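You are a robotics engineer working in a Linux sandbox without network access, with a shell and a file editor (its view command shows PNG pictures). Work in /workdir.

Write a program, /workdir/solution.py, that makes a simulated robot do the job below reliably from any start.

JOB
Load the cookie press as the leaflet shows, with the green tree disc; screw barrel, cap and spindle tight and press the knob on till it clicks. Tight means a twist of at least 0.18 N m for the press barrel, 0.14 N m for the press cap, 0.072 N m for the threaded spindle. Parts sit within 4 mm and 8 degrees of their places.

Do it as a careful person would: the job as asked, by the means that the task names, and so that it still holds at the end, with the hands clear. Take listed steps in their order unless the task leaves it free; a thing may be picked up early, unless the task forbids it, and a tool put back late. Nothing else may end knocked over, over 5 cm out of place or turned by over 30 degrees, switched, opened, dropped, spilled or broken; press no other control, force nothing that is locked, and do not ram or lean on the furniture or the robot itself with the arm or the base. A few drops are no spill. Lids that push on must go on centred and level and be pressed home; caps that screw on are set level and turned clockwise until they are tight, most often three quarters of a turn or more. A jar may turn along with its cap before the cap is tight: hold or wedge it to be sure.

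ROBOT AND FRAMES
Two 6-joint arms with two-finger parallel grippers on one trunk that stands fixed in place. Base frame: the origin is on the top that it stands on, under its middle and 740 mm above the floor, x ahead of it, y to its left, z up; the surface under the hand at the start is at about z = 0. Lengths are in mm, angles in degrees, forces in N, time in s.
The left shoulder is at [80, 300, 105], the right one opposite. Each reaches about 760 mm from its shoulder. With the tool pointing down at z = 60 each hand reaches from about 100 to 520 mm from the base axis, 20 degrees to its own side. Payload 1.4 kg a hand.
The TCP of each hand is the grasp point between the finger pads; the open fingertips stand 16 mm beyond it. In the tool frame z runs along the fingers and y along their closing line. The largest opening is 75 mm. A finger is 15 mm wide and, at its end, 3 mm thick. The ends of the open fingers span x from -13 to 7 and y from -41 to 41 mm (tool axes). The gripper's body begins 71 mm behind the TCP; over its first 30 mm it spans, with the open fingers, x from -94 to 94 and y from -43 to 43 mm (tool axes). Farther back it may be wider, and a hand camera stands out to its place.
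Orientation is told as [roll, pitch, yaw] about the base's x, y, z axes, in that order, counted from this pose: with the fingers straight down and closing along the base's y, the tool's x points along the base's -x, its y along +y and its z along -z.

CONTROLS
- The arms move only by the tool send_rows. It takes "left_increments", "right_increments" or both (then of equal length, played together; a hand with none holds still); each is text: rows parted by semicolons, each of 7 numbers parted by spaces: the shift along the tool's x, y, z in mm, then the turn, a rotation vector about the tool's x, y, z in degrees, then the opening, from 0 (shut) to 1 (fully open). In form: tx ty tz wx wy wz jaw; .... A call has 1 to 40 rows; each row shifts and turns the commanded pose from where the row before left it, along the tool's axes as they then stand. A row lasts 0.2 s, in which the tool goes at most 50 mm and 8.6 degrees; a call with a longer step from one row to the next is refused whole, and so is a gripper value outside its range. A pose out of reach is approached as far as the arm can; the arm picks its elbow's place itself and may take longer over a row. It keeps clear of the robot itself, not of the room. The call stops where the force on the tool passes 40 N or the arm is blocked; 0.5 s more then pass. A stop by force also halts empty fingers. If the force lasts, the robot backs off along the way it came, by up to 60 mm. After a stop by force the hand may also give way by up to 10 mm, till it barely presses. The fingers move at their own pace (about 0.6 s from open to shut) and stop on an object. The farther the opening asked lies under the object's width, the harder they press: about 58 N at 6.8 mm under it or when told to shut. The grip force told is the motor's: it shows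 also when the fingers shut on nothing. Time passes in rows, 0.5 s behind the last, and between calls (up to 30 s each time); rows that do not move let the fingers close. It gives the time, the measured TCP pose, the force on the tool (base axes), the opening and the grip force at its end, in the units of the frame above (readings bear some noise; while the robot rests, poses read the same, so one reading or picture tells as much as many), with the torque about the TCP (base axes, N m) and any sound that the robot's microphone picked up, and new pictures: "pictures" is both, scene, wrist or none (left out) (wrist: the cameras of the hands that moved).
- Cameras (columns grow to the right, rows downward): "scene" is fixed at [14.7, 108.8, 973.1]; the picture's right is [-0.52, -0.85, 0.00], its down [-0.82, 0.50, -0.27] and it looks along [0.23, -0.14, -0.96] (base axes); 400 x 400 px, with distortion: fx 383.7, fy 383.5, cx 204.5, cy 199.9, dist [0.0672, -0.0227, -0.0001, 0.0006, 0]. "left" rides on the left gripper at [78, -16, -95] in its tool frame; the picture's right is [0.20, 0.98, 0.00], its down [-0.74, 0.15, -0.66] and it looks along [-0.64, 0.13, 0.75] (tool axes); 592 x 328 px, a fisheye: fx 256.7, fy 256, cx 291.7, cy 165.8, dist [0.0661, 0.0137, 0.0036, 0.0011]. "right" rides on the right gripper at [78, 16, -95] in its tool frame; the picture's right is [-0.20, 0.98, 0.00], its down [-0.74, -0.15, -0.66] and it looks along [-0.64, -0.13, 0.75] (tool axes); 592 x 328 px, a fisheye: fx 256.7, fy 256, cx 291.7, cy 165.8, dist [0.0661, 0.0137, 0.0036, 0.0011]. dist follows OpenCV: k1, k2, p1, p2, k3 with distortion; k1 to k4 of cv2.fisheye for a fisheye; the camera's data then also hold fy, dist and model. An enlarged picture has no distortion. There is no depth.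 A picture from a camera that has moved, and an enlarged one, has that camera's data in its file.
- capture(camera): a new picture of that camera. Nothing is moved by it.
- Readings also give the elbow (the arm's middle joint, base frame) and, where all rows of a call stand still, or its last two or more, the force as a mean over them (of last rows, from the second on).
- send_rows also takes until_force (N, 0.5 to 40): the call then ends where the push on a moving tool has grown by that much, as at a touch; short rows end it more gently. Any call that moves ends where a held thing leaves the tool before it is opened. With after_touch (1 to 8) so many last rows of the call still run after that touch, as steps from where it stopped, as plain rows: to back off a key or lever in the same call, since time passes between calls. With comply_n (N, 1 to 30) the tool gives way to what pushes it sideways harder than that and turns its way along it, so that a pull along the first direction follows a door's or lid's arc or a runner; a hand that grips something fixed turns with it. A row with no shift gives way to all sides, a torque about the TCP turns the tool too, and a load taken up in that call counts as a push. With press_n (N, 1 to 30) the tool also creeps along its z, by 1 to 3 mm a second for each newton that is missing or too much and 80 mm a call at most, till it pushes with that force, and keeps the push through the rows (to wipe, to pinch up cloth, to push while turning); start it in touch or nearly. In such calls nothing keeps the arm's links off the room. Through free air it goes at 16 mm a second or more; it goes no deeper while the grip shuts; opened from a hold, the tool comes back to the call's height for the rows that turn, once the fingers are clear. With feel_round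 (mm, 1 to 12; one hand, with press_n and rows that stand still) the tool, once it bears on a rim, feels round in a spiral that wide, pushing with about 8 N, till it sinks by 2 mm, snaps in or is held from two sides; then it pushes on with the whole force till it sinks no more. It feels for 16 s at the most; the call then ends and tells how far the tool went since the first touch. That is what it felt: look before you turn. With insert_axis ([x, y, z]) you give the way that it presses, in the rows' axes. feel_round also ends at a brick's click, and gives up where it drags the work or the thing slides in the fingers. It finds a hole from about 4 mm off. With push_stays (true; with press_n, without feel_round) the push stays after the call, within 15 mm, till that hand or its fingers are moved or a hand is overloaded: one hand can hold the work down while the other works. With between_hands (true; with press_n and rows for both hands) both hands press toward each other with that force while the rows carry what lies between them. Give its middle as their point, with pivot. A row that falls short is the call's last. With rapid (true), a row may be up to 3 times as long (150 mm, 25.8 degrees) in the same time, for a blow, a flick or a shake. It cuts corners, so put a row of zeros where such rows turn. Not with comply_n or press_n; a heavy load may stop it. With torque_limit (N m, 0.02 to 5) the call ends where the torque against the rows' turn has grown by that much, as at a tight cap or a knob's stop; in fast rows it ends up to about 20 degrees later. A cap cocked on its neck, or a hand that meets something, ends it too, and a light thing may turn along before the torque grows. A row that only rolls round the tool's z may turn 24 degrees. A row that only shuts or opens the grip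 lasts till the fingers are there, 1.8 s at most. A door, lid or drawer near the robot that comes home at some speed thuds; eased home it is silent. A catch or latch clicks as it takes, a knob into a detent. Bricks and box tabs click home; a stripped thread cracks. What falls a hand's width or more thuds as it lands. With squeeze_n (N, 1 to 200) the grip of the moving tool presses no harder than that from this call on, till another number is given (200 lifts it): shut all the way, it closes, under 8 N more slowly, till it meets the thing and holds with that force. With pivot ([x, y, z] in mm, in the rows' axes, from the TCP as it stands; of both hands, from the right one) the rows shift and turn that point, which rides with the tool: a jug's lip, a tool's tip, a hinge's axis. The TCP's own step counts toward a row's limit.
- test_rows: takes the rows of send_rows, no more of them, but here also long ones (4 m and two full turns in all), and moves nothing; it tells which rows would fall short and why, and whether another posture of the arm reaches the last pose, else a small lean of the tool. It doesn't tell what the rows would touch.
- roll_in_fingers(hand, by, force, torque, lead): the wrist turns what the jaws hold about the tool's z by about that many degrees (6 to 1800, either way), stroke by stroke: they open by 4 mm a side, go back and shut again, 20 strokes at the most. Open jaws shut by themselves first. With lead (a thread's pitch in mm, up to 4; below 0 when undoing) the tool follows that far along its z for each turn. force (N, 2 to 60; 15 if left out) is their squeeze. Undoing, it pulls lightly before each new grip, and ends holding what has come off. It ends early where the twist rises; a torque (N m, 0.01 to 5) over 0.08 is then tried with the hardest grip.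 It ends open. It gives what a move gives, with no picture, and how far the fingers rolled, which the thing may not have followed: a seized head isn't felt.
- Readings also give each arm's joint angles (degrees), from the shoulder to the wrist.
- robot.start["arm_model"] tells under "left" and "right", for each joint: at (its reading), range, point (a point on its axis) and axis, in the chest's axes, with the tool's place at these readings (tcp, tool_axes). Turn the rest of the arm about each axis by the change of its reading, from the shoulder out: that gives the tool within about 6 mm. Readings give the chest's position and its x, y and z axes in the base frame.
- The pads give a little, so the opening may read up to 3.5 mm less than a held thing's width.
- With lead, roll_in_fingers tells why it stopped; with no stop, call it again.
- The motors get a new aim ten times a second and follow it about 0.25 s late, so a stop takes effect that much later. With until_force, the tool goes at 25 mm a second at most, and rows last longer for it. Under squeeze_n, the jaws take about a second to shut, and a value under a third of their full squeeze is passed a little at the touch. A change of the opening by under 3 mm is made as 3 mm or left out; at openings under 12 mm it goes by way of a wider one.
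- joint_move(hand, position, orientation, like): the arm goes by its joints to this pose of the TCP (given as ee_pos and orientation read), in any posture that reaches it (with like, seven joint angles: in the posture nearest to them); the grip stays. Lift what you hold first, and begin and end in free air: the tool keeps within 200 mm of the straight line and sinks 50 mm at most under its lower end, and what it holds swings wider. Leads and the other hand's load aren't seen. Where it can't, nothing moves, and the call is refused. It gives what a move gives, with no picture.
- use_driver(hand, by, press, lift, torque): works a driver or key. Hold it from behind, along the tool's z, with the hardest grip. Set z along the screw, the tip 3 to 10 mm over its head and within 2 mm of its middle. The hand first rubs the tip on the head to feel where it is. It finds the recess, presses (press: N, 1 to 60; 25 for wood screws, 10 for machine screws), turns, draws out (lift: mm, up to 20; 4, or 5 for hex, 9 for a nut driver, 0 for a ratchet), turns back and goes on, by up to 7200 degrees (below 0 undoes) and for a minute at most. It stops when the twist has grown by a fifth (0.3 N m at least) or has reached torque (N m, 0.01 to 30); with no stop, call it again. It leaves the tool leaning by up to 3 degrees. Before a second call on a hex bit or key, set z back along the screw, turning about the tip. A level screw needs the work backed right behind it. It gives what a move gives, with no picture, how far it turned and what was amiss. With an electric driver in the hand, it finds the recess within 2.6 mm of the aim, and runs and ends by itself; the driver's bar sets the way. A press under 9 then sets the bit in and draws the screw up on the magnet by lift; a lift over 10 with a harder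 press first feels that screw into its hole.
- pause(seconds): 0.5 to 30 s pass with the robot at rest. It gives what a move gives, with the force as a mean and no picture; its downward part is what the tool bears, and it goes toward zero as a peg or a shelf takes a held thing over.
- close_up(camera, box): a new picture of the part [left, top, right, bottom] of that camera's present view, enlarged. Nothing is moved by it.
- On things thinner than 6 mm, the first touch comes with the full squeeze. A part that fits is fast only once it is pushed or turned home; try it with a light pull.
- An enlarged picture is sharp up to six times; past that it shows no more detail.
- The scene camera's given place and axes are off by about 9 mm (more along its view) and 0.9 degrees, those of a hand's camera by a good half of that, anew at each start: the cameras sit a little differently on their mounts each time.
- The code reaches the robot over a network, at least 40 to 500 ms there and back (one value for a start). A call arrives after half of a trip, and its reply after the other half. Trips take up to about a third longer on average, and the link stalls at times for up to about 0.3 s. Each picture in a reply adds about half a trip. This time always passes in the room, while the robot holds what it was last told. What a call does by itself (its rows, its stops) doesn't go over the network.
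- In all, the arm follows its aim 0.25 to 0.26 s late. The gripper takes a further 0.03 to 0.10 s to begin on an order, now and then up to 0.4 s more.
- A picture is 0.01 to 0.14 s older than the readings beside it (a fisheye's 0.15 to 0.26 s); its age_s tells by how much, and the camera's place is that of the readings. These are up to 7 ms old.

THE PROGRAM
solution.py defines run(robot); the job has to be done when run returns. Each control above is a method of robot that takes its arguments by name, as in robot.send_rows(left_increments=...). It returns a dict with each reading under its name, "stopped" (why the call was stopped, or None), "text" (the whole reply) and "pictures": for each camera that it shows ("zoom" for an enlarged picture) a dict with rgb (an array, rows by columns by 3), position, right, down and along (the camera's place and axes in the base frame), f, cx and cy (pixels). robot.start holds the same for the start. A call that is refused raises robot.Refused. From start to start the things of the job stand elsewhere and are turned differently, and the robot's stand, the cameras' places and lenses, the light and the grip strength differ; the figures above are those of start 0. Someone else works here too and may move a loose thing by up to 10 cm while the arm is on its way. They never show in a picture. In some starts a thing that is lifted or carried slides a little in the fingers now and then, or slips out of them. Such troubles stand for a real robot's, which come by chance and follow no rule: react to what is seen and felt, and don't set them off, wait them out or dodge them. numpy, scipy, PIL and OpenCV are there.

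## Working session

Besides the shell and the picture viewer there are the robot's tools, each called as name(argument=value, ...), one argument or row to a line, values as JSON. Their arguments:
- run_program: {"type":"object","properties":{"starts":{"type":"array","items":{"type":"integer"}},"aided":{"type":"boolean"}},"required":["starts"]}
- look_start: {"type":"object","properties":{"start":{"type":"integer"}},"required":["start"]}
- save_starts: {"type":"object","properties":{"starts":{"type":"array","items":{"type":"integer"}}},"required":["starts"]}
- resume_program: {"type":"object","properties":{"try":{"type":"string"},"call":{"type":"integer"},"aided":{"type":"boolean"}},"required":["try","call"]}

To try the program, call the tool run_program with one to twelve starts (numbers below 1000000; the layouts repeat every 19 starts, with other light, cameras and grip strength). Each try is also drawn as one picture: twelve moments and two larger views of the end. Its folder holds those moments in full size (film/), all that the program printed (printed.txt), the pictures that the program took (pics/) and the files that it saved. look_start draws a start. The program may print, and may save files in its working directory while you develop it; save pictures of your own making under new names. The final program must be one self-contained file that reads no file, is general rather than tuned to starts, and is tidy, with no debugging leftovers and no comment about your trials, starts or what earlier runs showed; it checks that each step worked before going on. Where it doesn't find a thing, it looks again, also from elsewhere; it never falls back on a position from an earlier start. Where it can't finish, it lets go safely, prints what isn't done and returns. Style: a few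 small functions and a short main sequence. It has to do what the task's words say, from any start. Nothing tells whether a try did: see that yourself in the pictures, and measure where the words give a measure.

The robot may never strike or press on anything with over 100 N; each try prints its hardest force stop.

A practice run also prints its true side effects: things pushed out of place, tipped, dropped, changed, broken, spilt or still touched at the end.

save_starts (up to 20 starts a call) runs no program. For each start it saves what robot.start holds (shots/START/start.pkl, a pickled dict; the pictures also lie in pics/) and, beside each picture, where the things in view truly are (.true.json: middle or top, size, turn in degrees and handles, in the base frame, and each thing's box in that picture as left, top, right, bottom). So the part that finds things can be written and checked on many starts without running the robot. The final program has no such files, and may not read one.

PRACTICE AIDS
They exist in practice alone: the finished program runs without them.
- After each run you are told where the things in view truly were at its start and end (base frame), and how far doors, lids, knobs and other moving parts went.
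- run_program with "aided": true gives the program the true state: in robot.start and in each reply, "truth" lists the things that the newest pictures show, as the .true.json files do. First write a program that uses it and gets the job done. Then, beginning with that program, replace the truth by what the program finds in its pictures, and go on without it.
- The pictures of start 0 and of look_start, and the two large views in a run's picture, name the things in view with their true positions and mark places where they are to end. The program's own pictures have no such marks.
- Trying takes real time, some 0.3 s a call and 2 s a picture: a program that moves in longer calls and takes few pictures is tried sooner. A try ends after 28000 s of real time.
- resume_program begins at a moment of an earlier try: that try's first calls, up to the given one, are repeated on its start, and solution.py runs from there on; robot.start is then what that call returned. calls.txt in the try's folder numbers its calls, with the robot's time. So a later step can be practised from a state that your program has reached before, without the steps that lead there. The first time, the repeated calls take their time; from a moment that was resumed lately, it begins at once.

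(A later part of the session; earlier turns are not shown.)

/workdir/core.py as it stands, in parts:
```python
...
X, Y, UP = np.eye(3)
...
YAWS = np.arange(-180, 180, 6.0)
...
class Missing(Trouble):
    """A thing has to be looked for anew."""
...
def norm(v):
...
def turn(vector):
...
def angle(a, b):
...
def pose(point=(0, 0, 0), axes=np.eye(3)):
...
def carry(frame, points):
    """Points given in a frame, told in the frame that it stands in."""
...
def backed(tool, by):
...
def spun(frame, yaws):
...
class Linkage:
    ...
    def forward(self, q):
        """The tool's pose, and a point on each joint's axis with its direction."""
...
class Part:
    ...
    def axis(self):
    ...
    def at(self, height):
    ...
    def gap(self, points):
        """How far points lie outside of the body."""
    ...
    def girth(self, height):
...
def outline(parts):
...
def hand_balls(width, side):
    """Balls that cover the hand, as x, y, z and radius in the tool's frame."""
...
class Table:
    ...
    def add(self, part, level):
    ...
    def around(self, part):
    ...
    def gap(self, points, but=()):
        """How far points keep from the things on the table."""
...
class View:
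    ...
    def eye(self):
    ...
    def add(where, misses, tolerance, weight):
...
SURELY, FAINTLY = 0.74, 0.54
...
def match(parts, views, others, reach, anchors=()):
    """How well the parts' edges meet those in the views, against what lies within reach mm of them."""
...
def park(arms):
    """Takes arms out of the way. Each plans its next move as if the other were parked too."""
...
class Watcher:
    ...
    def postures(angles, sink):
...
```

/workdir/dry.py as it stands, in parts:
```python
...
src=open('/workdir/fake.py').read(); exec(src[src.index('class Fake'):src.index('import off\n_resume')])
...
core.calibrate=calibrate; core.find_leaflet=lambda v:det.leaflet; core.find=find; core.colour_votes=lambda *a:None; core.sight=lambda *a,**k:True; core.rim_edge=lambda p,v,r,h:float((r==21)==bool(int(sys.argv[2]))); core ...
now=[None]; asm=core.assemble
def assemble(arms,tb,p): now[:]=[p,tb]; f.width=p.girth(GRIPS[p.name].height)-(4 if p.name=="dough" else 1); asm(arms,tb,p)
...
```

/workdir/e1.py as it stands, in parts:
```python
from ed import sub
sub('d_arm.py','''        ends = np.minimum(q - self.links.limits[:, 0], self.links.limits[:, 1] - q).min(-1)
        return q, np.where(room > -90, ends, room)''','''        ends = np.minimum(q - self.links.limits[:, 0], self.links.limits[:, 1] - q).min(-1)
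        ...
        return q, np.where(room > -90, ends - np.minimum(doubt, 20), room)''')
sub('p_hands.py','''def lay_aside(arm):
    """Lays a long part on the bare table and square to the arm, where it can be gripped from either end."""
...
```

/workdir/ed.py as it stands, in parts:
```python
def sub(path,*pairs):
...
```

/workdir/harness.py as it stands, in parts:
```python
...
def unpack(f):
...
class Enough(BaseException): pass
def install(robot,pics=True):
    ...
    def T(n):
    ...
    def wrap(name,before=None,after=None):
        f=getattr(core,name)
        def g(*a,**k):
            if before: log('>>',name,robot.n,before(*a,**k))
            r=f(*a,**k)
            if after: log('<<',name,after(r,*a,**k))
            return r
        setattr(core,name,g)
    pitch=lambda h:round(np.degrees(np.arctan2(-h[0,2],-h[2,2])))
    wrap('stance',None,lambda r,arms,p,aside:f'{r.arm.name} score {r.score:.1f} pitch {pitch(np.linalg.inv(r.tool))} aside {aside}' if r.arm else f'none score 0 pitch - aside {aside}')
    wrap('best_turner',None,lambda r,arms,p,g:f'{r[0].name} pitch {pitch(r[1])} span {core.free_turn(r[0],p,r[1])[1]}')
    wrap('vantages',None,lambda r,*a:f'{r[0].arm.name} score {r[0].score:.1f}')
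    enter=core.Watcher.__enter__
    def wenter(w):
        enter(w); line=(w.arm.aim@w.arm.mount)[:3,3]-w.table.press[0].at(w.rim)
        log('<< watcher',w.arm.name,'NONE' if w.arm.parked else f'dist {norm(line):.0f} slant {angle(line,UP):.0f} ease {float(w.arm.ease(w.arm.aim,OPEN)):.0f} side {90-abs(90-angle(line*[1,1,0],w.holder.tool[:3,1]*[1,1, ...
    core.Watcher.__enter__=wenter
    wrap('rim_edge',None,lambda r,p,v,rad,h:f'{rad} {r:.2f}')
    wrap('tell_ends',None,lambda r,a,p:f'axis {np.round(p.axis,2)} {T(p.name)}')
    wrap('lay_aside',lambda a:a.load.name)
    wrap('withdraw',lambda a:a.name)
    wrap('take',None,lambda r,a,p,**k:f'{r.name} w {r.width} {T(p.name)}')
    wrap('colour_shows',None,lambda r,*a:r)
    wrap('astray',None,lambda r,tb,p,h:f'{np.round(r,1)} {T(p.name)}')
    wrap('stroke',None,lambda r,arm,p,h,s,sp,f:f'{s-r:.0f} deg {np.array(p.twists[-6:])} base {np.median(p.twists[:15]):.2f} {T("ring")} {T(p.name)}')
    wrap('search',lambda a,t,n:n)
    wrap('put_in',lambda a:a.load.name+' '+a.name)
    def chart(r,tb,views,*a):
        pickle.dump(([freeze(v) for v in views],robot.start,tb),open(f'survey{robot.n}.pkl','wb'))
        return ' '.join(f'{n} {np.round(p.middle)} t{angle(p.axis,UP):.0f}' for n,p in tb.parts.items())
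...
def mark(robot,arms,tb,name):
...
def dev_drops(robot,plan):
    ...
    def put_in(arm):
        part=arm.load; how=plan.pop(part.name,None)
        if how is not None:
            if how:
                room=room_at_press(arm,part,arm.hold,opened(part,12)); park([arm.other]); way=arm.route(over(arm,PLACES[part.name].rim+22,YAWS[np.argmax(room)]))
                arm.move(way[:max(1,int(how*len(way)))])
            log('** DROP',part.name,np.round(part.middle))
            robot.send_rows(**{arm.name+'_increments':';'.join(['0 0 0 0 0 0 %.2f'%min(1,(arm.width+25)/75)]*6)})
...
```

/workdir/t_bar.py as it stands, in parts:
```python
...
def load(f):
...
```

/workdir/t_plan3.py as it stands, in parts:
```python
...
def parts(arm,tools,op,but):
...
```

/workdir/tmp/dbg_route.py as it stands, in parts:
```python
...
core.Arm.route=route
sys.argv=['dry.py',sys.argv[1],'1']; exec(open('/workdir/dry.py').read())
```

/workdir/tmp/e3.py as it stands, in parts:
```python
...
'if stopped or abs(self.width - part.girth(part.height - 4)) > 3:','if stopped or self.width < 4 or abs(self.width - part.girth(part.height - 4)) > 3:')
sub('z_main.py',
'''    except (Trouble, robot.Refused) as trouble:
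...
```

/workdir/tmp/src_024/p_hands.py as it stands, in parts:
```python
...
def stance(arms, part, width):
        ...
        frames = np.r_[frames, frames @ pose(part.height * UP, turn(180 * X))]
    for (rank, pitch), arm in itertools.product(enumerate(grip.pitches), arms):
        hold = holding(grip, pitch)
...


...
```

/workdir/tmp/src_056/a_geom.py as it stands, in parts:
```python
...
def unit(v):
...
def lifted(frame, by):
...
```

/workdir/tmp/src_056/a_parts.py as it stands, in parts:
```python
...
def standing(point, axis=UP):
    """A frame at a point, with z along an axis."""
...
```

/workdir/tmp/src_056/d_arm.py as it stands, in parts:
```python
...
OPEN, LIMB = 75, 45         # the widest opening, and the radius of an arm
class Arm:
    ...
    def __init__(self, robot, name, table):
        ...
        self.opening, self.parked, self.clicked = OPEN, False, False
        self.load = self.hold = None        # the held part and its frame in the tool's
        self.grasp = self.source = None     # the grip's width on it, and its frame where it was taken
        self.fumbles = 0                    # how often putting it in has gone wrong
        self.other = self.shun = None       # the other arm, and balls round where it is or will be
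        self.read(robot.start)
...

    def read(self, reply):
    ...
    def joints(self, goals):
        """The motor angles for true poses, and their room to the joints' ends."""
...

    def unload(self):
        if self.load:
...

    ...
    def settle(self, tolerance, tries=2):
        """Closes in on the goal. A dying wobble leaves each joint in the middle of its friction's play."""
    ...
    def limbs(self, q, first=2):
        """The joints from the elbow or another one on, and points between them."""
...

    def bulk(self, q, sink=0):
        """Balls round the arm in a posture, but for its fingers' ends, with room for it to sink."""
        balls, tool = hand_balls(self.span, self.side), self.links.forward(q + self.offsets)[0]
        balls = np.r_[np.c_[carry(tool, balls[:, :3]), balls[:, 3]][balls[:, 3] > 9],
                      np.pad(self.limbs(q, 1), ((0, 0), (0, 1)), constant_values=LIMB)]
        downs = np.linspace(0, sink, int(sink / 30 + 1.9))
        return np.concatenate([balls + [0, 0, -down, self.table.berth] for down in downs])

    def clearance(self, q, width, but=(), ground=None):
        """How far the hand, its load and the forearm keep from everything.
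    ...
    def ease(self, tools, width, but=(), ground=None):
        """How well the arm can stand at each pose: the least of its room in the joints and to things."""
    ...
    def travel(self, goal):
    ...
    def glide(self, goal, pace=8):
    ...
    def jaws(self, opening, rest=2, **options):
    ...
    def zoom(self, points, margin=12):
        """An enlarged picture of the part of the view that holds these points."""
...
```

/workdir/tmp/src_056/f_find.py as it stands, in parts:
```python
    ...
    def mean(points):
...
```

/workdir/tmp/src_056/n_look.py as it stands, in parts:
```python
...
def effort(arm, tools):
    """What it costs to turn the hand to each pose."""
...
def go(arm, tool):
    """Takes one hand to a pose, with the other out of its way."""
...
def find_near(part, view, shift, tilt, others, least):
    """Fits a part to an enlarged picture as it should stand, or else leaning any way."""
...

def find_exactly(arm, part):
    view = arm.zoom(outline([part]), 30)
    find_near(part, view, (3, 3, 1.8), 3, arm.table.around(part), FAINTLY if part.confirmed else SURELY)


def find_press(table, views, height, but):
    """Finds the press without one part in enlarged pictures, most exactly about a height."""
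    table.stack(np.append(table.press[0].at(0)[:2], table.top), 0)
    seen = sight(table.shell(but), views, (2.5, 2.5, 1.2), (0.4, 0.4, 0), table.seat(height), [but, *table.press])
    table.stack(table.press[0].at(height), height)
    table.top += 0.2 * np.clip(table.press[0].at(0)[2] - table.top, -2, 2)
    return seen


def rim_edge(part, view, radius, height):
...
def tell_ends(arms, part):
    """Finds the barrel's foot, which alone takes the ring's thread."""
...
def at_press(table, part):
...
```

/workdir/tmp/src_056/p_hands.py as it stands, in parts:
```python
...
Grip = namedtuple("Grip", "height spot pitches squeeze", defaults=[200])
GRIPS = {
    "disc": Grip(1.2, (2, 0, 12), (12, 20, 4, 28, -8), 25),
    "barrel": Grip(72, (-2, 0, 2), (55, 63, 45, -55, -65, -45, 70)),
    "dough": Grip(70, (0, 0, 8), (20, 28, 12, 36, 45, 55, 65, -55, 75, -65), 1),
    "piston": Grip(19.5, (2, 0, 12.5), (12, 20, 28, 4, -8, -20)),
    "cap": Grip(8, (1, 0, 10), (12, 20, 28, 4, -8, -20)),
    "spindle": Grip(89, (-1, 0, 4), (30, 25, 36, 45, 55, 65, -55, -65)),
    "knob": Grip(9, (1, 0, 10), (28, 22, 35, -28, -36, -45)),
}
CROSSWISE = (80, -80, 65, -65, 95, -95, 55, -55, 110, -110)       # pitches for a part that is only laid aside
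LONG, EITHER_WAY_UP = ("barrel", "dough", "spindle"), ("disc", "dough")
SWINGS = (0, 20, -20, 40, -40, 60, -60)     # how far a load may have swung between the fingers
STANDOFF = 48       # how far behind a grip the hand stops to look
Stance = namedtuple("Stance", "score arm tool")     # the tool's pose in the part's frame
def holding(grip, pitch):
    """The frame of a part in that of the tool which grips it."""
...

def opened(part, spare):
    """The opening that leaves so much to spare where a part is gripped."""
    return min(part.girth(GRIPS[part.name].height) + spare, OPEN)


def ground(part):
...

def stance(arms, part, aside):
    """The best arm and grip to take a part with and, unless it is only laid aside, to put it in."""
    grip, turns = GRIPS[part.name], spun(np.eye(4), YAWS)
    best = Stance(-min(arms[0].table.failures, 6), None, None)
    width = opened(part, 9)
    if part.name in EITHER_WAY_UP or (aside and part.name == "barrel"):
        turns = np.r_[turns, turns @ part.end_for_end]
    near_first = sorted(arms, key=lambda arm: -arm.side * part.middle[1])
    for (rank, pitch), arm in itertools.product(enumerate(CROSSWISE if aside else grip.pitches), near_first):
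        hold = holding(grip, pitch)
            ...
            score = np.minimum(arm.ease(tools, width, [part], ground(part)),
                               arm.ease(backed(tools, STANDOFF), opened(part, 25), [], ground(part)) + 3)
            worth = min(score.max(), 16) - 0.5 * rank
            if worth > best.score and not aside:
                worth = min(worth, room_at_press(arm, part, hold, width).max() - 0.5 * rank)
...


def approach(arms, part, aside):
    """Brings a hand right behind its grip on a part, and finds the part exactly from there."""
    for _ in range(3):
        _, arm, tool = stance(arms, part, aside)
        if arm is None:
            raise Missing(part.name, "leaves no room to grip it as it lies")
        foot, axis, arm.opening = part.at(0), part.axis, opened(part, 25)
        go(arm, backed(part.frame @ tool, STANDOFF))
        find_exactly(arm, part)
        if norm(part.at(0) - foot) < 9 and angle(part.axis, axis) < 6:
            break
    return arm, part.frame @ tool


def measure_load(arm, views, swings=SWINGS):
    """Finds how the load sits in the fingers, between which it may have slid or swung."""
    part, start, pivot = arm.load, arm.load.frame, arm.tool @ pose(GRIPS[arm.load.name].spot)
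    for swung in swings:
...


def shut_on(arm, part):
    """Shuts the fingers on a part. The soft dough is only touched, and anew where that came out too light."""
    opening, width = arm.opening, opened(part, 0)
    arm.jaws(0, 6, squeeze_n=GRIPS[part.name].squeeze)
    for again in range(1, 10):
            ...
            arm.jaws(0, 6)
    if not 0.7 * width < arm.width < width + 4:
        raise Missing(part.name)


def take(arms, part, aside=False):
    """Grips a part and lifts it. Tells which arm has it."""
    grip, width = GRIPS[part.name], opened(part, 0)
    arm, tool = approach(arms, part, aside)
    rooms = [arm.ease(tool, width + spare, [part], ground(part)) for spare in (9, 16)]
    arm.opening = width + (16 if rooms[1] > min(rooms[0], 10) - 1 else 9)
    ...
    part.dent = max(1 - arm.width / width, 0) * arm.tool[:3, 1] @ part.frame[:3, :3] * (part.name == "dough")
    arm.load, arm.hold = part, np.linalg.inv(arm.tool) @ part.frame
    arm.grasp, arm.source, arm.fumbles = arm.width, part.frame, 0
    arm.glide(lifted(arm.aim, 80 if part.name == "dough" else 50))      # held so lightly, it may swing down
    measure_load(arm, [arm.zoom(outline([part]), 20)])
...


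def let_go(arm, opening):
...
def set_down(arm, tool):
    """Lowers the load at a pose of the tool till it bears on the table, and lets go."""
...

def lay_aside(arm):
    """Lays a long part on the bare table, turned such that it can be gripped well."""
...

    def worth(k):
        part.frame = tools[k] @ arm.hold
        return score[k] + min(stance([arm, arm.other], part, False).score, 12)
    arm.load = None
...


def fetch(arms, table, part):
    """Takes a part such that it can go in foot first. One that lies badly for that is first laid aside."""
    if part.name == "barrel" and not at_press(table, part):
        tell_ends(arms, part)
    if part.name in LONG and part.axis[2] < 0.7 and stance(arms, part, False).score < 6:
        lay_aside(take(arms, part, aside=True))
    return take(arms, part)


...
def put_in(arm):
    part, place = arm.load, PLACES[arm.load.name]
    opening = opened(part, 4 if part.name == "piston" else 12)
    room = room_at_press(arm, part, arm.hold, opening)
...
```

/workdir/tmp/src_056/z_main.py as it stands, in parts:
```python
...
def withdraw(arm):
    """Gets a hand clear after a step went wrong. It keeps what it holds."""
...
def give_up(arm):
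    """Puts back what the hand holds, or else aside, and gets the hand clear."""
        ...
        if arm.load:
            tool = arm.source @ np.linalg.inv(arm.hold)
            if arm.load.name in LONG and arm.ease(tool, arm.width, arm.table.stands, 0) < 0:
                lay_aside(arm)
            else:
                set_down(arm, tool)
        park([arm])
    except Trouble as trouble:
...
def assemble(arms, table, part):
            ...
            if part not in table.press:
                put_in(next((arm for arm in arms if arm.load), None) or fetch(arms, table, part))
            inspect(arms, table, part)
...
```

```bash
cd /workdir; export OMP_NUM_THREADS=1; python - <<'E'
from ed import sub
sub('d_arm.py',
'''        self.load = self.hold = None        # the held part and its frame in the tool's
        self.grasp = self.source = None     # the grip's width on it, and its frame where it was taken
''','''        self.load = self.hold = None        # the held part and its frame in the tool's
        self.grip = self.grasp = None       # the kind of grip on it, and that grip's width
        self.source = None                  # its frame where it may be put back
''',
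'''    def unload(self):''','''    def pick(self, part, grip, source):
        self.load, self.hold = part, np.linalg.inv(self.tool) @ part.frame
        self.grip, self.grasp, self.source, self.fumbles = grip, self.width, source, 0

    def unload(self):''',
'''    def bulk(self, q, sink=0):
        """Balls round the arm in a posture, but for its fingers' ends, with room for it to sink."""
        balls, tool = hand_balls(self.span, self.side), self.links.forward(q + self.offsets)[0]
        balls = np.r_[np.c_[carry(tool, balls[:, :3]), balls[:, 3]][balls[:, 3] > 9],
                      np.pad(self.limbs(q, 1), ((0, 0), (0, 1)), constant_values=LIMB)]
''','''    def hand(self, q, width):
        """Balls that cover the hand in a posture."""
        balls = hand_balls(width, self.side)
        return np.c_[carry(self.links.forward(q + self.offsets)[0], balls[:, :3]), balls[:, 3]]

    def bulk(self, q, sink=0):
        """Balls round the arm in a posture, but for its fingers' ends, with room for it to sink."""
        balls = self.hand(q, self.span)
        balls = np.r_[balls[balls[:, 3] > 9], np.pad(self.limbs(q, 1), ((0, 0), (0, 1)), constant_values=LIMB)]
''')
sub('n_look.py',
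'''def find_exactly(arm, part):
    view = arm.zoom(outline([part]), 30)
    find_near(part, view, (3, 3, 1.8), 3, arm.table.around(part), FAINTLY if part.confirmed else SURELY)
''','''def find_exactly(arm, part):
    """Finds a part from close by, and which way up it is if it may have been mistaken."""
    view, others, found = arm.zoom(outline([part]), 30), arm.table.around(part), []
    starts = [part.frame]
    if part.name in PASSED:
        starts.append(part.frame @ pose(2 * FIRST_GRIPS[part.name].height * UP, turn(180 * X)))
    for part.frame in starts:
        with suppress(Missing):
            find_near(part, view, (3, 3, 1.8), 3, others, FAINTLY if part.confirmed else SURELY)
            found.append((match([part], [view], others, 3), part.frame))
    _, part.frame = max(found, key=lambda option: option[0], default=(0, starts[0]))
    if not found:
        raise Missing(part.name)
''')
sub('p_hands.py',
'''    "spindle": Grip(89, (-1, 0, 4), (30, 25, 36, 45, 55, 65, -55, -65)),''','''    "spindle": Grip(89, (-1, 0, 4), (30, 25, 36, 45)),''',
'''CROSSWISE = (80, -80, 65, -65, 95, -95, 55, -55, 110, -110)       # pitches for a part that is only laid aside
LONG, EITHER_WAY_UP = ("barrel", "dough", "spindle"), ("disc", "dough")
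''','''# A part that lies badly for these is first gripped otherwise, and laid aside or passed to the other hand.
CROSSWISE, FROM_BELOW = (80, -80, 65, -65, 95, -95, 55, -55, 110, -110), (165, 152, -170, 140, -155, 125, -140)
FIRST_GRIPS = {
    "barrel": GRIPS["barrel"]._replace(pitches=CROSSWISE),
    "dough": GRIPS["dough"]._replace(pitches=CROSSWISE),
    "piston": Grip(6.5, (1, 0, 10), FROM_BELOW + CROSSWISE),
    "cap": Grip(7, (1, 0, 10), FROM_BELOW + CROSSWISE),
    "spindle": Grip(54, (1, 0, 10), (100, -100, 115, -115, 85, -85, 130, -130)),
    "knob": Grip(9, (1, 0, 10), FROM_BELOW + CROSSWISE),
}
LAID_ASIDE, PASSED, EITHER_WAY_UP = ("barrel", "dough"), ("piston", "cap", "spindle", "knob"), ("disc", "dough")
''',
'''def opened(part, spare):
    """The opening that leaves so much to spare where a part is gripped."""
    return min(part.girth(GRIPS[part.name].height) + spare, OPEN)''','''def opened(part, grip, spare):
    """The opening that leaves so much to spare where a part is gripped."""
    return min(part.girth(grip.height) + spare, OPEN)''',
'''def stance(arms, part, aside):
    """The best arm and grip to take a part with and, unless it is only laid aside, to put it in."""
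    grip, turns = GRIPS[part.name], spun(np.eye(4), YAWS)
    best = Stance(-min(arms[0].table.failures, 6), None, None)
    width = opened(part, 9)
    if part.name in EITHER_WAY_UP or (aside and part.name == "barrel"):''','''def stance(arms, part, grip):
    """The best arm and pose to take a part with and, unless the grip is only a first one, to put it in."""
    final, turns = grip is GRIPS[part.name], spun(np.eye(4), YAWS)
    best = Stance(-min(arms[0].table.failures, 6), None, None)
    width = opened(part, grip, 9)
    if part.name in EITHER_WAY_UP or (part.name == "barrel" and not final):''',
'enumerate(CROSSWISE if aside else grip.pitches)','enumerate(grip.pitches)',
'opened(part, 25), [], ground(part)) + 3)','opened(part, grip, 25), [], ground(part)) + 3)',
'if worth > best.score and not aside:','if worth > best.score and final:',
'''def approach(arms, part, aside):
    """Brings a hand right behind its grip on a part, and finds the part exactly from there."""
    for _ in range(3):
        _, arm, tool = stance(arms, part, aside)
        if arm is None:
            raise Missing(part.name, "leaves no room to grip it as it lies")
        foot, axis, arm.opening = part.at(0), part.axis, opened(part, 25)
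        go(arm, backed(part.frame @ tool, STANDOFF))
        find_exactly(arm, part)
        if norm(part.at(0) - foot) < 9 and angle(part.axis, axis) < 6:
            break
    return arm, part.frame @ tool
''','''def approach(arms, part, grip):
    """Brings a hand right behind its grip on a part, and finds the part exactly from there."""
    for leeway in (1, 1, 4):
        if part.name in PASSED:
            grip = (GRIPS if part.axis[2] > 0.7 else FIRST_GRIPS)[part.name]
        _, arm, tool = stance(arms, part, grip)
        if arm is None:
            raise Missing(part.name, "leaves no room to grip it as it lies")
        foot, axis, arm.opening = part.at(0), part.axis, opened(part, grip, 25)
        go(arm, backed(part.frame @ tool, STANDOFF))
        find_exactly(arm, part)
        if norm(part.at(0) - foot) < 9 * leeway and angle(part.axis, axis) < 6 * leeway:
            return arm, grip, part.frame @ tool
    raise Missing(part.name)
''',
'arm.tool @ pose(GRIPS[arm.load.name].spot)','arm.tool @ pose(arm.grip.spot)',
'def shut_on(arm, part):','def shut_on(arm, part, grip):',
'''    opening, width = arm.opening, opened(part, 0)
    arm.jaws(0, 6, squeeze_n=GRIPS[part.name].squeeze)''','''    opening, width = arm.opening, opened(part, grip, 0)
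    arm.jaws(0, 6, squeeze_n=grip.squeeze)''',
'    if not 0.7 * width < arm.width < width + 4:','    if not min(0.7 * width, width - 5) < arm.width < width + 4:',
'''def take(arms, part, aside=False):
    """Grips a part and lifts it. Tells which arm has it."""
    grip, width = GRIPS[part.name], opened(part, 0)
    arm, tool = approach(arms, part, aside)
''','''def take(arms, part, grip):
    """Grips a part and lifts it. Tells which arm has it."""
    arm, grip, tool = approach(arms, part, grip)
    width = opened(part, grip, 0)
''',
'''    shut_on(arm, part)
''','''    shut_on(arm, part, grip)
''',
'''    arm.load, arm.hold = part, np.linalg.inv(arm.tool) @ part.frame
    arm.grasp, arm.source, arm.fumbles = arm.width, part.frame, 0
''','''    arm.pick(part, grip, part.frame)
''',
'min(stance([arm, arm.other], part, False).score, 12)','min(stance([arm, arm.other], part, GRIPS[part.name]).score, 12)',
'''def fetch(arms, table, part):
    """Takes a part such that it can go in foot first. One that lies badly for that is first laid aside."""
    if part.name == "barrel" and not at_press(table, part):
        tell_ends(arms, part)
    if part.name in LONG and part.axis[2] < 0.7 and stance(arms, part, False).score < 6:
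        lay_aside(take(arms, part, aside=True))
    return take(arms, part)
''','''def meeting(giver, grip):
    """Where a load is best passed on: the giver's pose, and the other hand's pose in the load's frame."""
    part, taker, count, random = giver.load, giver.other, 4000, np.random.default_rng(giver.table.failures)
    axes = turn(random.normal(0, 25, (count, 3))) @ turn(-90 * taker.side * X)
    frames = pose(random.uniform((220, -100, 220), (380, 100, 380), (count, 3)), axes)
    frames, tools = (spun(frame, random.uniform(0, 360, count)) for frame in (frames, np.eye(4)))
    tools = tools @ np.linalg.inv(holding(grip, random.choice(grip.pitches[:3], count)))
    gives, takes = frames @ np.linalg.inv(giver.hold), frames @ tools
    (postures, rooms), reach = giver.joints(gives), taker.joints(takes)[1]
    rooms = np.minimum(rooms, giver.clearance(postures, giver.width))

    def worth(k):
        taker.shun = np.r_[giver.bulk(postures[k]), giver.hand(postures[k], giver.width + 12)]
        ways = np.array([takes[k], backed(takes[k], STANDOFF)])
        return min(rooms[k], *taker.ease(ways, opened(part, grip, 16), [part], 0), 25) - frames[k, 2, 3] / 40
    best = max(np.argsort(-np.minimum(rooms, reach))[:80], key=worth)
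    return gives[best], tools[best]


def pass_on(giver):
    """Hands the load to the other hand, which comes from its top. Tells that hand's arm."""
    part, taker, grip = giver.load, giver.other, GRIPS[giver.load.name]
    give, tool = meeting(giver, grip)
    go(giver, give)
    taker.shun, taker.opening = giver.bulk(giver.q), opened(part, grip, 25)
    taker.travel(backed(part.frame @ tool, STANDOFF))
    find_near(part, taker.zoom(outline([part]), 30), 3, 2, [], FAINTLY)
    taker.opening = opened(part, grip, 16)
    for back in (28, 0):
        taker.glide(backed(part.frame @ tool, back), 7)
        taker.settle(1.2)
    shut_on(taker, part, grip)
    taker.pick(part, grip, pose([*giver.source[:2, 3], 4]))
    giver.shun = taker.bulk(taker.q)
    let_go(giver, giver.width + 12)
    park([giver])
    taker.shun = giver.bulk(giver.q)
    measure_load(taker, [taker.zoom(outline([part]), 20)])
    return taker


def fetch(arms, table, part):
    """Gets a part into a hand such that it can go in foot first. Tells which arm has it."""
    arm, grip = next((arm for arm in arms if arm.load), None), GRIPS[part.name]
    if arm is None:
        if part.name == "barrel" and not at_press(table, part):
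            tell_ends(arms, part)
        awkward = part.name in LAID_ASIDE and part.axis[2] < 0.7 and stance(arms, part, grip).score < 6
        arm = take(arms, part, FIRST_GRIPS[part.name] if awkward else grip)
    if arm.grip is grip:
        return arm
    if part.name in PASSED:
        return pass_on(arm)
    lay_aside(arm)
    return take(arms, part, grip)
''',
'opened(part, 4 if part.name == "piston" else 12)','opened(part, arm.grip, 4 if part.name == "piston" else 12)',
'''def lay_aside(arm):''','''def lay_aside(arm):''')
sub('z_main.py','''            tool = arm.source @ np.linalg.inv(arm.hold)
            if arm.load.name in LONG and arm.ease(tool, arm.width, arm.table.stands, 0) < 0:
                lay_aside(arm)
            else:
                set_down(arm, tool)
''','''            tools = spun(arm.source, YAWS) @ np.linalg.inv(arm.hold)
            room = arm.ease(tools, arm.width + 12, arm.table.stands, 0) - effort(arm, tools)
            if arm.load.name in LAID_ASIDE and room.max() < 0:
                lay_aside(arm)
            else:
                set_down(arm, tools[room.argmax()])
''','put_in(next((arm for arm in arms if arm.load), None) or fetch(arms, table, part))','put_in(fetch(arms, table, part))')
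s=open('harness.py').read()
s=s.replace("""lambda r,arms,p,aside:f'{r.arm.name} score {r.score:.1f} pitch {pitch(np.linalg.inv(r.tool))} aside {aside}' if r.arm else f'none score 0 pitch - aside {aside}')""","""lambda r,arms,p,g:f'{r.arm.name} score {r.score:.1f} pitch {pitch(np.linalg.inv(r.tool))} aside {g is not GRIPS[p.name]}' if r.arm else f'none score 0 pitch - aside {g is not GRIPS[p.name]}')""")
s=s.replace("wrap('take',None,lambda r,a,p,**k:","wrap('pass_on',lambda a:a.name,lambda r,a:f'{r.name} w {r.width} {T(r.load.name)}'); wrap('meeting',None,lambda r,a,g:f'{np.round(r[0][:3,3])} z {r[0][:3,2]} pitch {pitch(np.linalg.inv(r[1]))} room {a.joints(r[0])[1]:.0f}')\n    wrap('take',None,lambda r,a,p,g:")
s=s.replace("opened(part,12)","opened(part,arm.grip,12)")
open('harness.py','w').write(s)
E
sh build.sh; grep -n "LONG\|opened(" core.py | cut -c1-140; grep -n "def state" -A3 off.py
```

```text
1367:def opened(part, grip, spare):
1393:    width = opened(part, grip, 9)
1403:                               arm.ease(backed(tools, STANDOFF), opened(part, grip, 25), [], ground(part)) + 3)
1421:        foot, axis, arm.opening = part.at(0), part.axis, opened(part, grip, 25)
1443:    opening, width = arm.opening, opened(part, grip, 0)
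1456:    width = opened(part, grip, 0)
1532:        return min(rooms[k], *taker.ease(ways, opened(part, grip, 16), [part], 0), 25) - frames[k, 2, 3] / 40
1542:    taker.shun, taker.opening = giver.bulk(giver.q), opened(part, grip, 25)
1545:    taker.opening = opened(part, grip, 16)
1723:    opening = opened(part, arm.grip, 4 if part.name == "piston" else 12)
74:def state(run,step):
75-    arms,tb,n,tr=pickle.load(open(f'/workdir/runs/{run}/at_{step}.pkl','rb')); return arms,tb
76-def zooms(run):
77-    """call number -> picture path"""
```

```bash
cd /workdir; export OMP_NUM_THREADS=1; cat > t_both.py <<'E'
from harness import *
import multiprocessing as mp
def one(f):
    d=unpack(f)
    if d.caller!='find_near' or not np.array_equal(d.shift,(3,3,1.8)): return
    part=d.parts[0]; view=d.views[0]; out=[]; t=time.process_time()
    for fr in (part.frame,part.frame@pose(2*FIRST_GRIPS[part.name].height*UP,turn(180*X))):
        part.frame=fr
        try: find_near(part,view,(3,3,1.8),3,d.others,FAINTLY); out.append((match([part],[view],d.others,3),angle(part.axis,UP)))
        except Missing: out.append((0,0))
    return f,part.name,out,d.T.get(part.name,{}).get('tilt'),time.process_time()-t
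fs=[]
for r in sys.argv[1:]:
    for run in sorted(glob.glob(f'runs/{r}')):
        seen=set()
        for f in sorted(glob.glob(run+'/f*.pkl')):
            k=os.path.basename(f)[:4]
            if f.split('_')[-1][:-4] in PASSED and k not in seen: seen.add(k); fs.append(f)
res=[r for r in mp.Pool(2).imap(one,fs) if r]
for n in PASSED:
    print(n,'cpu',np.round(np.mean([r[4] for r in res if r[1]==n]),1))
    print('  ',' '.join(f'{r[2][0][0]:.2f}/{r[2][1][0]:.2f}'+(f'[{r[0][5:-4]} t{r[2][0][1]:.0f} T{r[3]}]' if r[2][0][0]-r[2][1][0]<0.06 else '') for r in res if r[1]==n))
E
time python t_both.py '044*' '045*' '051*' '03[4-6]*'
```

```text
piston cpu 1.8
   0.52/0.40 0.00/0.00[044_start68/f255_101_piston t0 T0] 0.58/0.49 0.52/0.47[044_start69/f198_071_piston t1 T0] 0.57/0.53[044_start70/f254_103_piston t20 T20] 0.53/0.50[044_start71/f301_104_piston t2 T0] 0.00/0.00[044_start76/f430_145_piston t0 T0] 0.54/0.50[044_start76/f470_152_piston t1 T0] 0.55/0.51[044_start79/f248_102_piston t1 T0] 0.51/0.39 0.55/0.51[045_start76/f236_081_piston t1 T0] 0.49/0.48[045_start80/f292_136_piston t23 T22] 0.58/0.53[045_start81/f282_086_piston t1 T0] 0.57/0.51[045_start82/f255_087_piston t1 T0] 0.57/0.49 0.52/0.48[045_start84/f235_090_piston t1 T0] 0.52/0.50[051_start87/f339_109_piston t0 T0] 0.54/0.51[051_start87/f392_111_piston t1 T0] 0.57/0.53[051_start88/f360_128_piston t1 T0] 0.56/0.53[051_start89/f342_102_piston t21 T20]
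cap cpu 1.7
   0.60/0.41 0.64/0.41 0.59/0.41 0.59/0.41 0.60/0.40 0.60/0.40 0.57/0.42 0.61/0.41 0.59/0.42 0.61/0.39 0.59/0.41 0.64/0.43 0.61/0.39 0.60/0.40 0.00/0.00[045_start83/f406_168_cap t0 T0] 0.62/0.40 0.56/0.37 0.61/0.41 0.59/0.45 0.55/0.41 0.59/0.41 0.39/0.50[051_start89/f447_148_cap t1 T180] 0.39/0.49[051_start89/f491_155_cap t1 T180]
spindle cpu 2.1
   0.42/0.32 0.00/0.00[044_start66/f516_204_spindle t0 T92] 0.00/0.21[044_start66/f553_211_spindle t0 T92] 0.43/0.32 0.38/0.27 0.44/0.35 0.38/0.28 0.38/0.28 0.41/0.32 0.39/0.28 0.37/0.28 0.38/0.28 0.41/0.30 0.41/0.31 0.41/0.27 0.37/0.28 0.36/0.28 0.36/0.28 0.39/0.28 0.34/0.28 0.29/0.00 0.26/0.25[051_start88/f702_236_spindle t2 T86] 0.23/0.24[051_start88/f748_243_spindle t4 T86]
knob cpu 0.8
   0.59/0.48 0.55/0.44 0.57/0.47 0.64/0.54 0.54/0.43 0.56/0.43 0.57/0.46 0.58/0.48 0.56/0.39 0.56/0.42 0.54/0.45 0.56/0.52[045_start81/f644_202_knob t1 T0] 0.56/0.47 0.53/0.46 0.54/0.43 0.56/0.48 0.60/0.54
real	1m28.169s
user	2m40.733s
sys	0m0.832s
```

```bash
cd /workdir; export OMP_NUM_THREADS=1; python - <<'E'
from ed import sub
sub('n_look.py','''    """Finds a part from close by, and which way up it is if it may have been mistaken."""''','''    """Finds a part from close by, and which way up it is. In doubt it counts as upright."""''',
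'found.append((match([part], [view], others, 3), part.frame))','found.append((match([part], [view], others, 3) + 0.05 * (part.axis[2] > 0.7), part.frame))')
E
sh build.sh; cat >> harness.py <<'E'

def upset(arms,tb,part):
    """turns a part over (or lays the spindle down) where it stands"""
    n=part.name; arm=core.take(arms,part,GRIPS[n]); src=arm.source
    if n=='spindle':
        spot=min(([x,y,0] for x in range(200,420,20) for y in range(-400,400,20)),key=lambda s:-min(tb.gap(np.array([s],float)+[0,0,10],[part])[0],65)+abs(s[1]+380)/50+abs(s[0]-300)/50)
        tools=spun(pose(np.add(spot,[0,0,6]),turn(15*X)),YAWS)@np.linalg.inv(arm.hold); t=tools[arm.ease(tools,OPEN,[],0).argmax()]
        core.go(arm,lifted(t,30)); arm.glide(t); core.let_go(arm,60); park([arm]); return
    keep=GRIPS[n]; GRIPS[n]=FIRST_GRIPS[n]
    try: arm=core.pass_on(arm)
    finally: GRIPS[n]=keep
    z=carry(src,np.zeros(3))[2]; arm.source=pose([*src[:2,3],min(z,9)])@part.end_for_end
    core.give_up(arm); part.frame=src
def dev_flips(robot,names,whole=False):
    robot=Spy(robot); install(robot); asm=core.assemble
    def assemble(arms,tb,part):
        if part.name in names:
            try: upset(arms,tb,part)
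            except Trouble as t: log('** UPSET FAILED',t); [core.withdraw(a) for a in arms]; [core.give_up(a) for a in arms]
            log('** UPSET',part.name); core.search(arms,tb,part.name); mark(robot,arms,tb,'up_'+part.name)
            if not whole:
                try:
                    arm=core.fetch(arms,tb,part); log('** GOT',part.name)
                    if part.name=='spindle': arm.source=pose(tb.stands[1].at(0)+8*UP)
                    core.give_up(arm)
                except Trouble as t: log('** FETCH FAILED',t); [core.withdraw(a) for a in arms]; [core.give_up(a) for a in arms]
        if whole: asm(arms,tb,part)
    core.assemble=assemble
    try: core.run(robot)
    except Enough: pass
    except Exception: log(traceback.format_exc()); print(traceback.format_exc()[-900:])
    log('END',robot.n,robot.clock,f'cpu {time.process_time():.0f}')
E
cat > dry3.py <<'E'
import sys,re
s=open('/workdir/dry.py').read()
s=s[:s.index('now=[None]')]
exec(s)
so=core.shut_on
def shut_on(arm,p,g): f.width=p.girth(g.height)-1; so(arm,p,g)
core.shut_on=shut_on
def find(table,part,views,votes,e):
    part.frame=det.parts[part.name].frame
    if part.name==cur[0]:
        part.frame=part.frame@part.end_for_end if part.name!='spindle' else standing(np.array([300,-380,6.]),unit(np.array([1,0.3,0.07])))
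    return 1
cur=[None]; core.find=find; se=core.search
def search(a,t,n): cur[0]=n; se(a,t,n)
core.search=search; core.match=lambda p,*a:0.5+0.2*((p[0].axis[2]<0)==(p[0].name==cur[0]))
ins=harness.install; harness.install=lambda r:ins(r,False); harness.mark=lambda *a:None
harness.dev_flips(f,PASSED)
E
python dry3.py 2 1; grep -v "^ #\|fit \|find \|chart" tmp/fake1_start2/log.txt | cut -c1-150
```

```text
while clearing the left hand: the left arm can't reach there
while clearing the left hand: the left arm can't reach there
while clearing the left hand: the left arm can't reach there
while clearing the left hand: the left arm can't reach there
The press is loaded, tight and has its knob on.
while clearing the left hand: the left arm can't reach there
views 16
<< stance right score 16.0 pitch 12 aside False
<< take right w 18.0 | T [ 186. -138.   19.] t0 y134
>> pass_on 43 right
<< meeting [252.  12. 192.] z [0.3  0.06 0.95] pitch 152 room -78
** UPSET FAILED the right arm can't reach there
>> withdraw 43 left
>> withdraw 43 right
** UPSET piston
>> search 58 piston
<< stance right score 16.0 pitch 165 aside True
<< take right w 39.5 | T [ 186. -138.   19.] t0 y134
>> pass_on 99 right
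<< meeting [340.  41. 241.] z [0.32 0.95 0.04] pitch 28 room 37
<< pass_on left w 18.0 | T [ 186. -138.   19.] t0 y134
** GOT piston
<< stance right score 16.0 pitch 12 aside False
<< take right w 54.5 | T [ 356. -181.   21.] t0 y-130
>> pass_on 129 right
<< meeting [254.  10. 206.] z [ 0.38 -0.04  0.92] pitch 152 room -80
** UPSET FAILED the right arm can't reach there
>> withdraw 129 left
>> withdraw 129 right
** UPSET cap
>> search 144 cap
<< stance right score 16.0 pitch 165 aside True
<< take right w 54.5 | T [ 356. -181.   21.] t0 y-130
>> pass_on 185 right
<< meeting [328. -11. 270.] z [ 0.1   0.99 -0.1 ] pitch 12 room 30
<< pass_on left w 54.5 | T [ 356. -181.   21.] t0 y-130
** GOT cap
!! while clearing the left hand: the left arm can't reach there
<< stance right score 16.0 pitch 30 aside False
<< take right w 21.0 | T [ 327. -247.   62.] t0 y-89
** UPSET spindle
>> search 208 spindle
>> pass_on 238 left
<< meeting [222.  63. 241.] z [ 0.08  0.82 -0.56] pitch 28 room -64
** FETCH FAILED the left arm can't reach there
>> withdraw 238 left
>> withdraw 240 right
!! while clearing the left hand: the left arm can't reach there
<< stance right score 15.1 pitch 28 aside False
<< take right w 43.0 | T [ 245. -216.   18.] t0 y-45
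>> pass_on 248 right
<< meeting [218.  34. 283.] z [0.7  0.24 0.68] pitch 152 room -60
** UPSET FAILED the right arm can't reach there
>> withdraw 248 left
>> withdraw 248 right
!! while clearing the left hand: the left arm can't reach there
** UPSET knob
>> search 263 knob
>> pass_on 294 left
<< meeting [222.  63. 241.] z [ 0.08  0.82 -0.56] pitch 28 room -64
** FETCH FAILED the left arm can't reach there
>> withdraw 294 left
>> withdraw 296 right
!! while clearing the left hand: the left arm can't reach there
!! The press is loaded, tight and has its knob on.
!! while clearing the left hand: the left arm can't reach there
END 296 580.0000000000005 cpu 31
```

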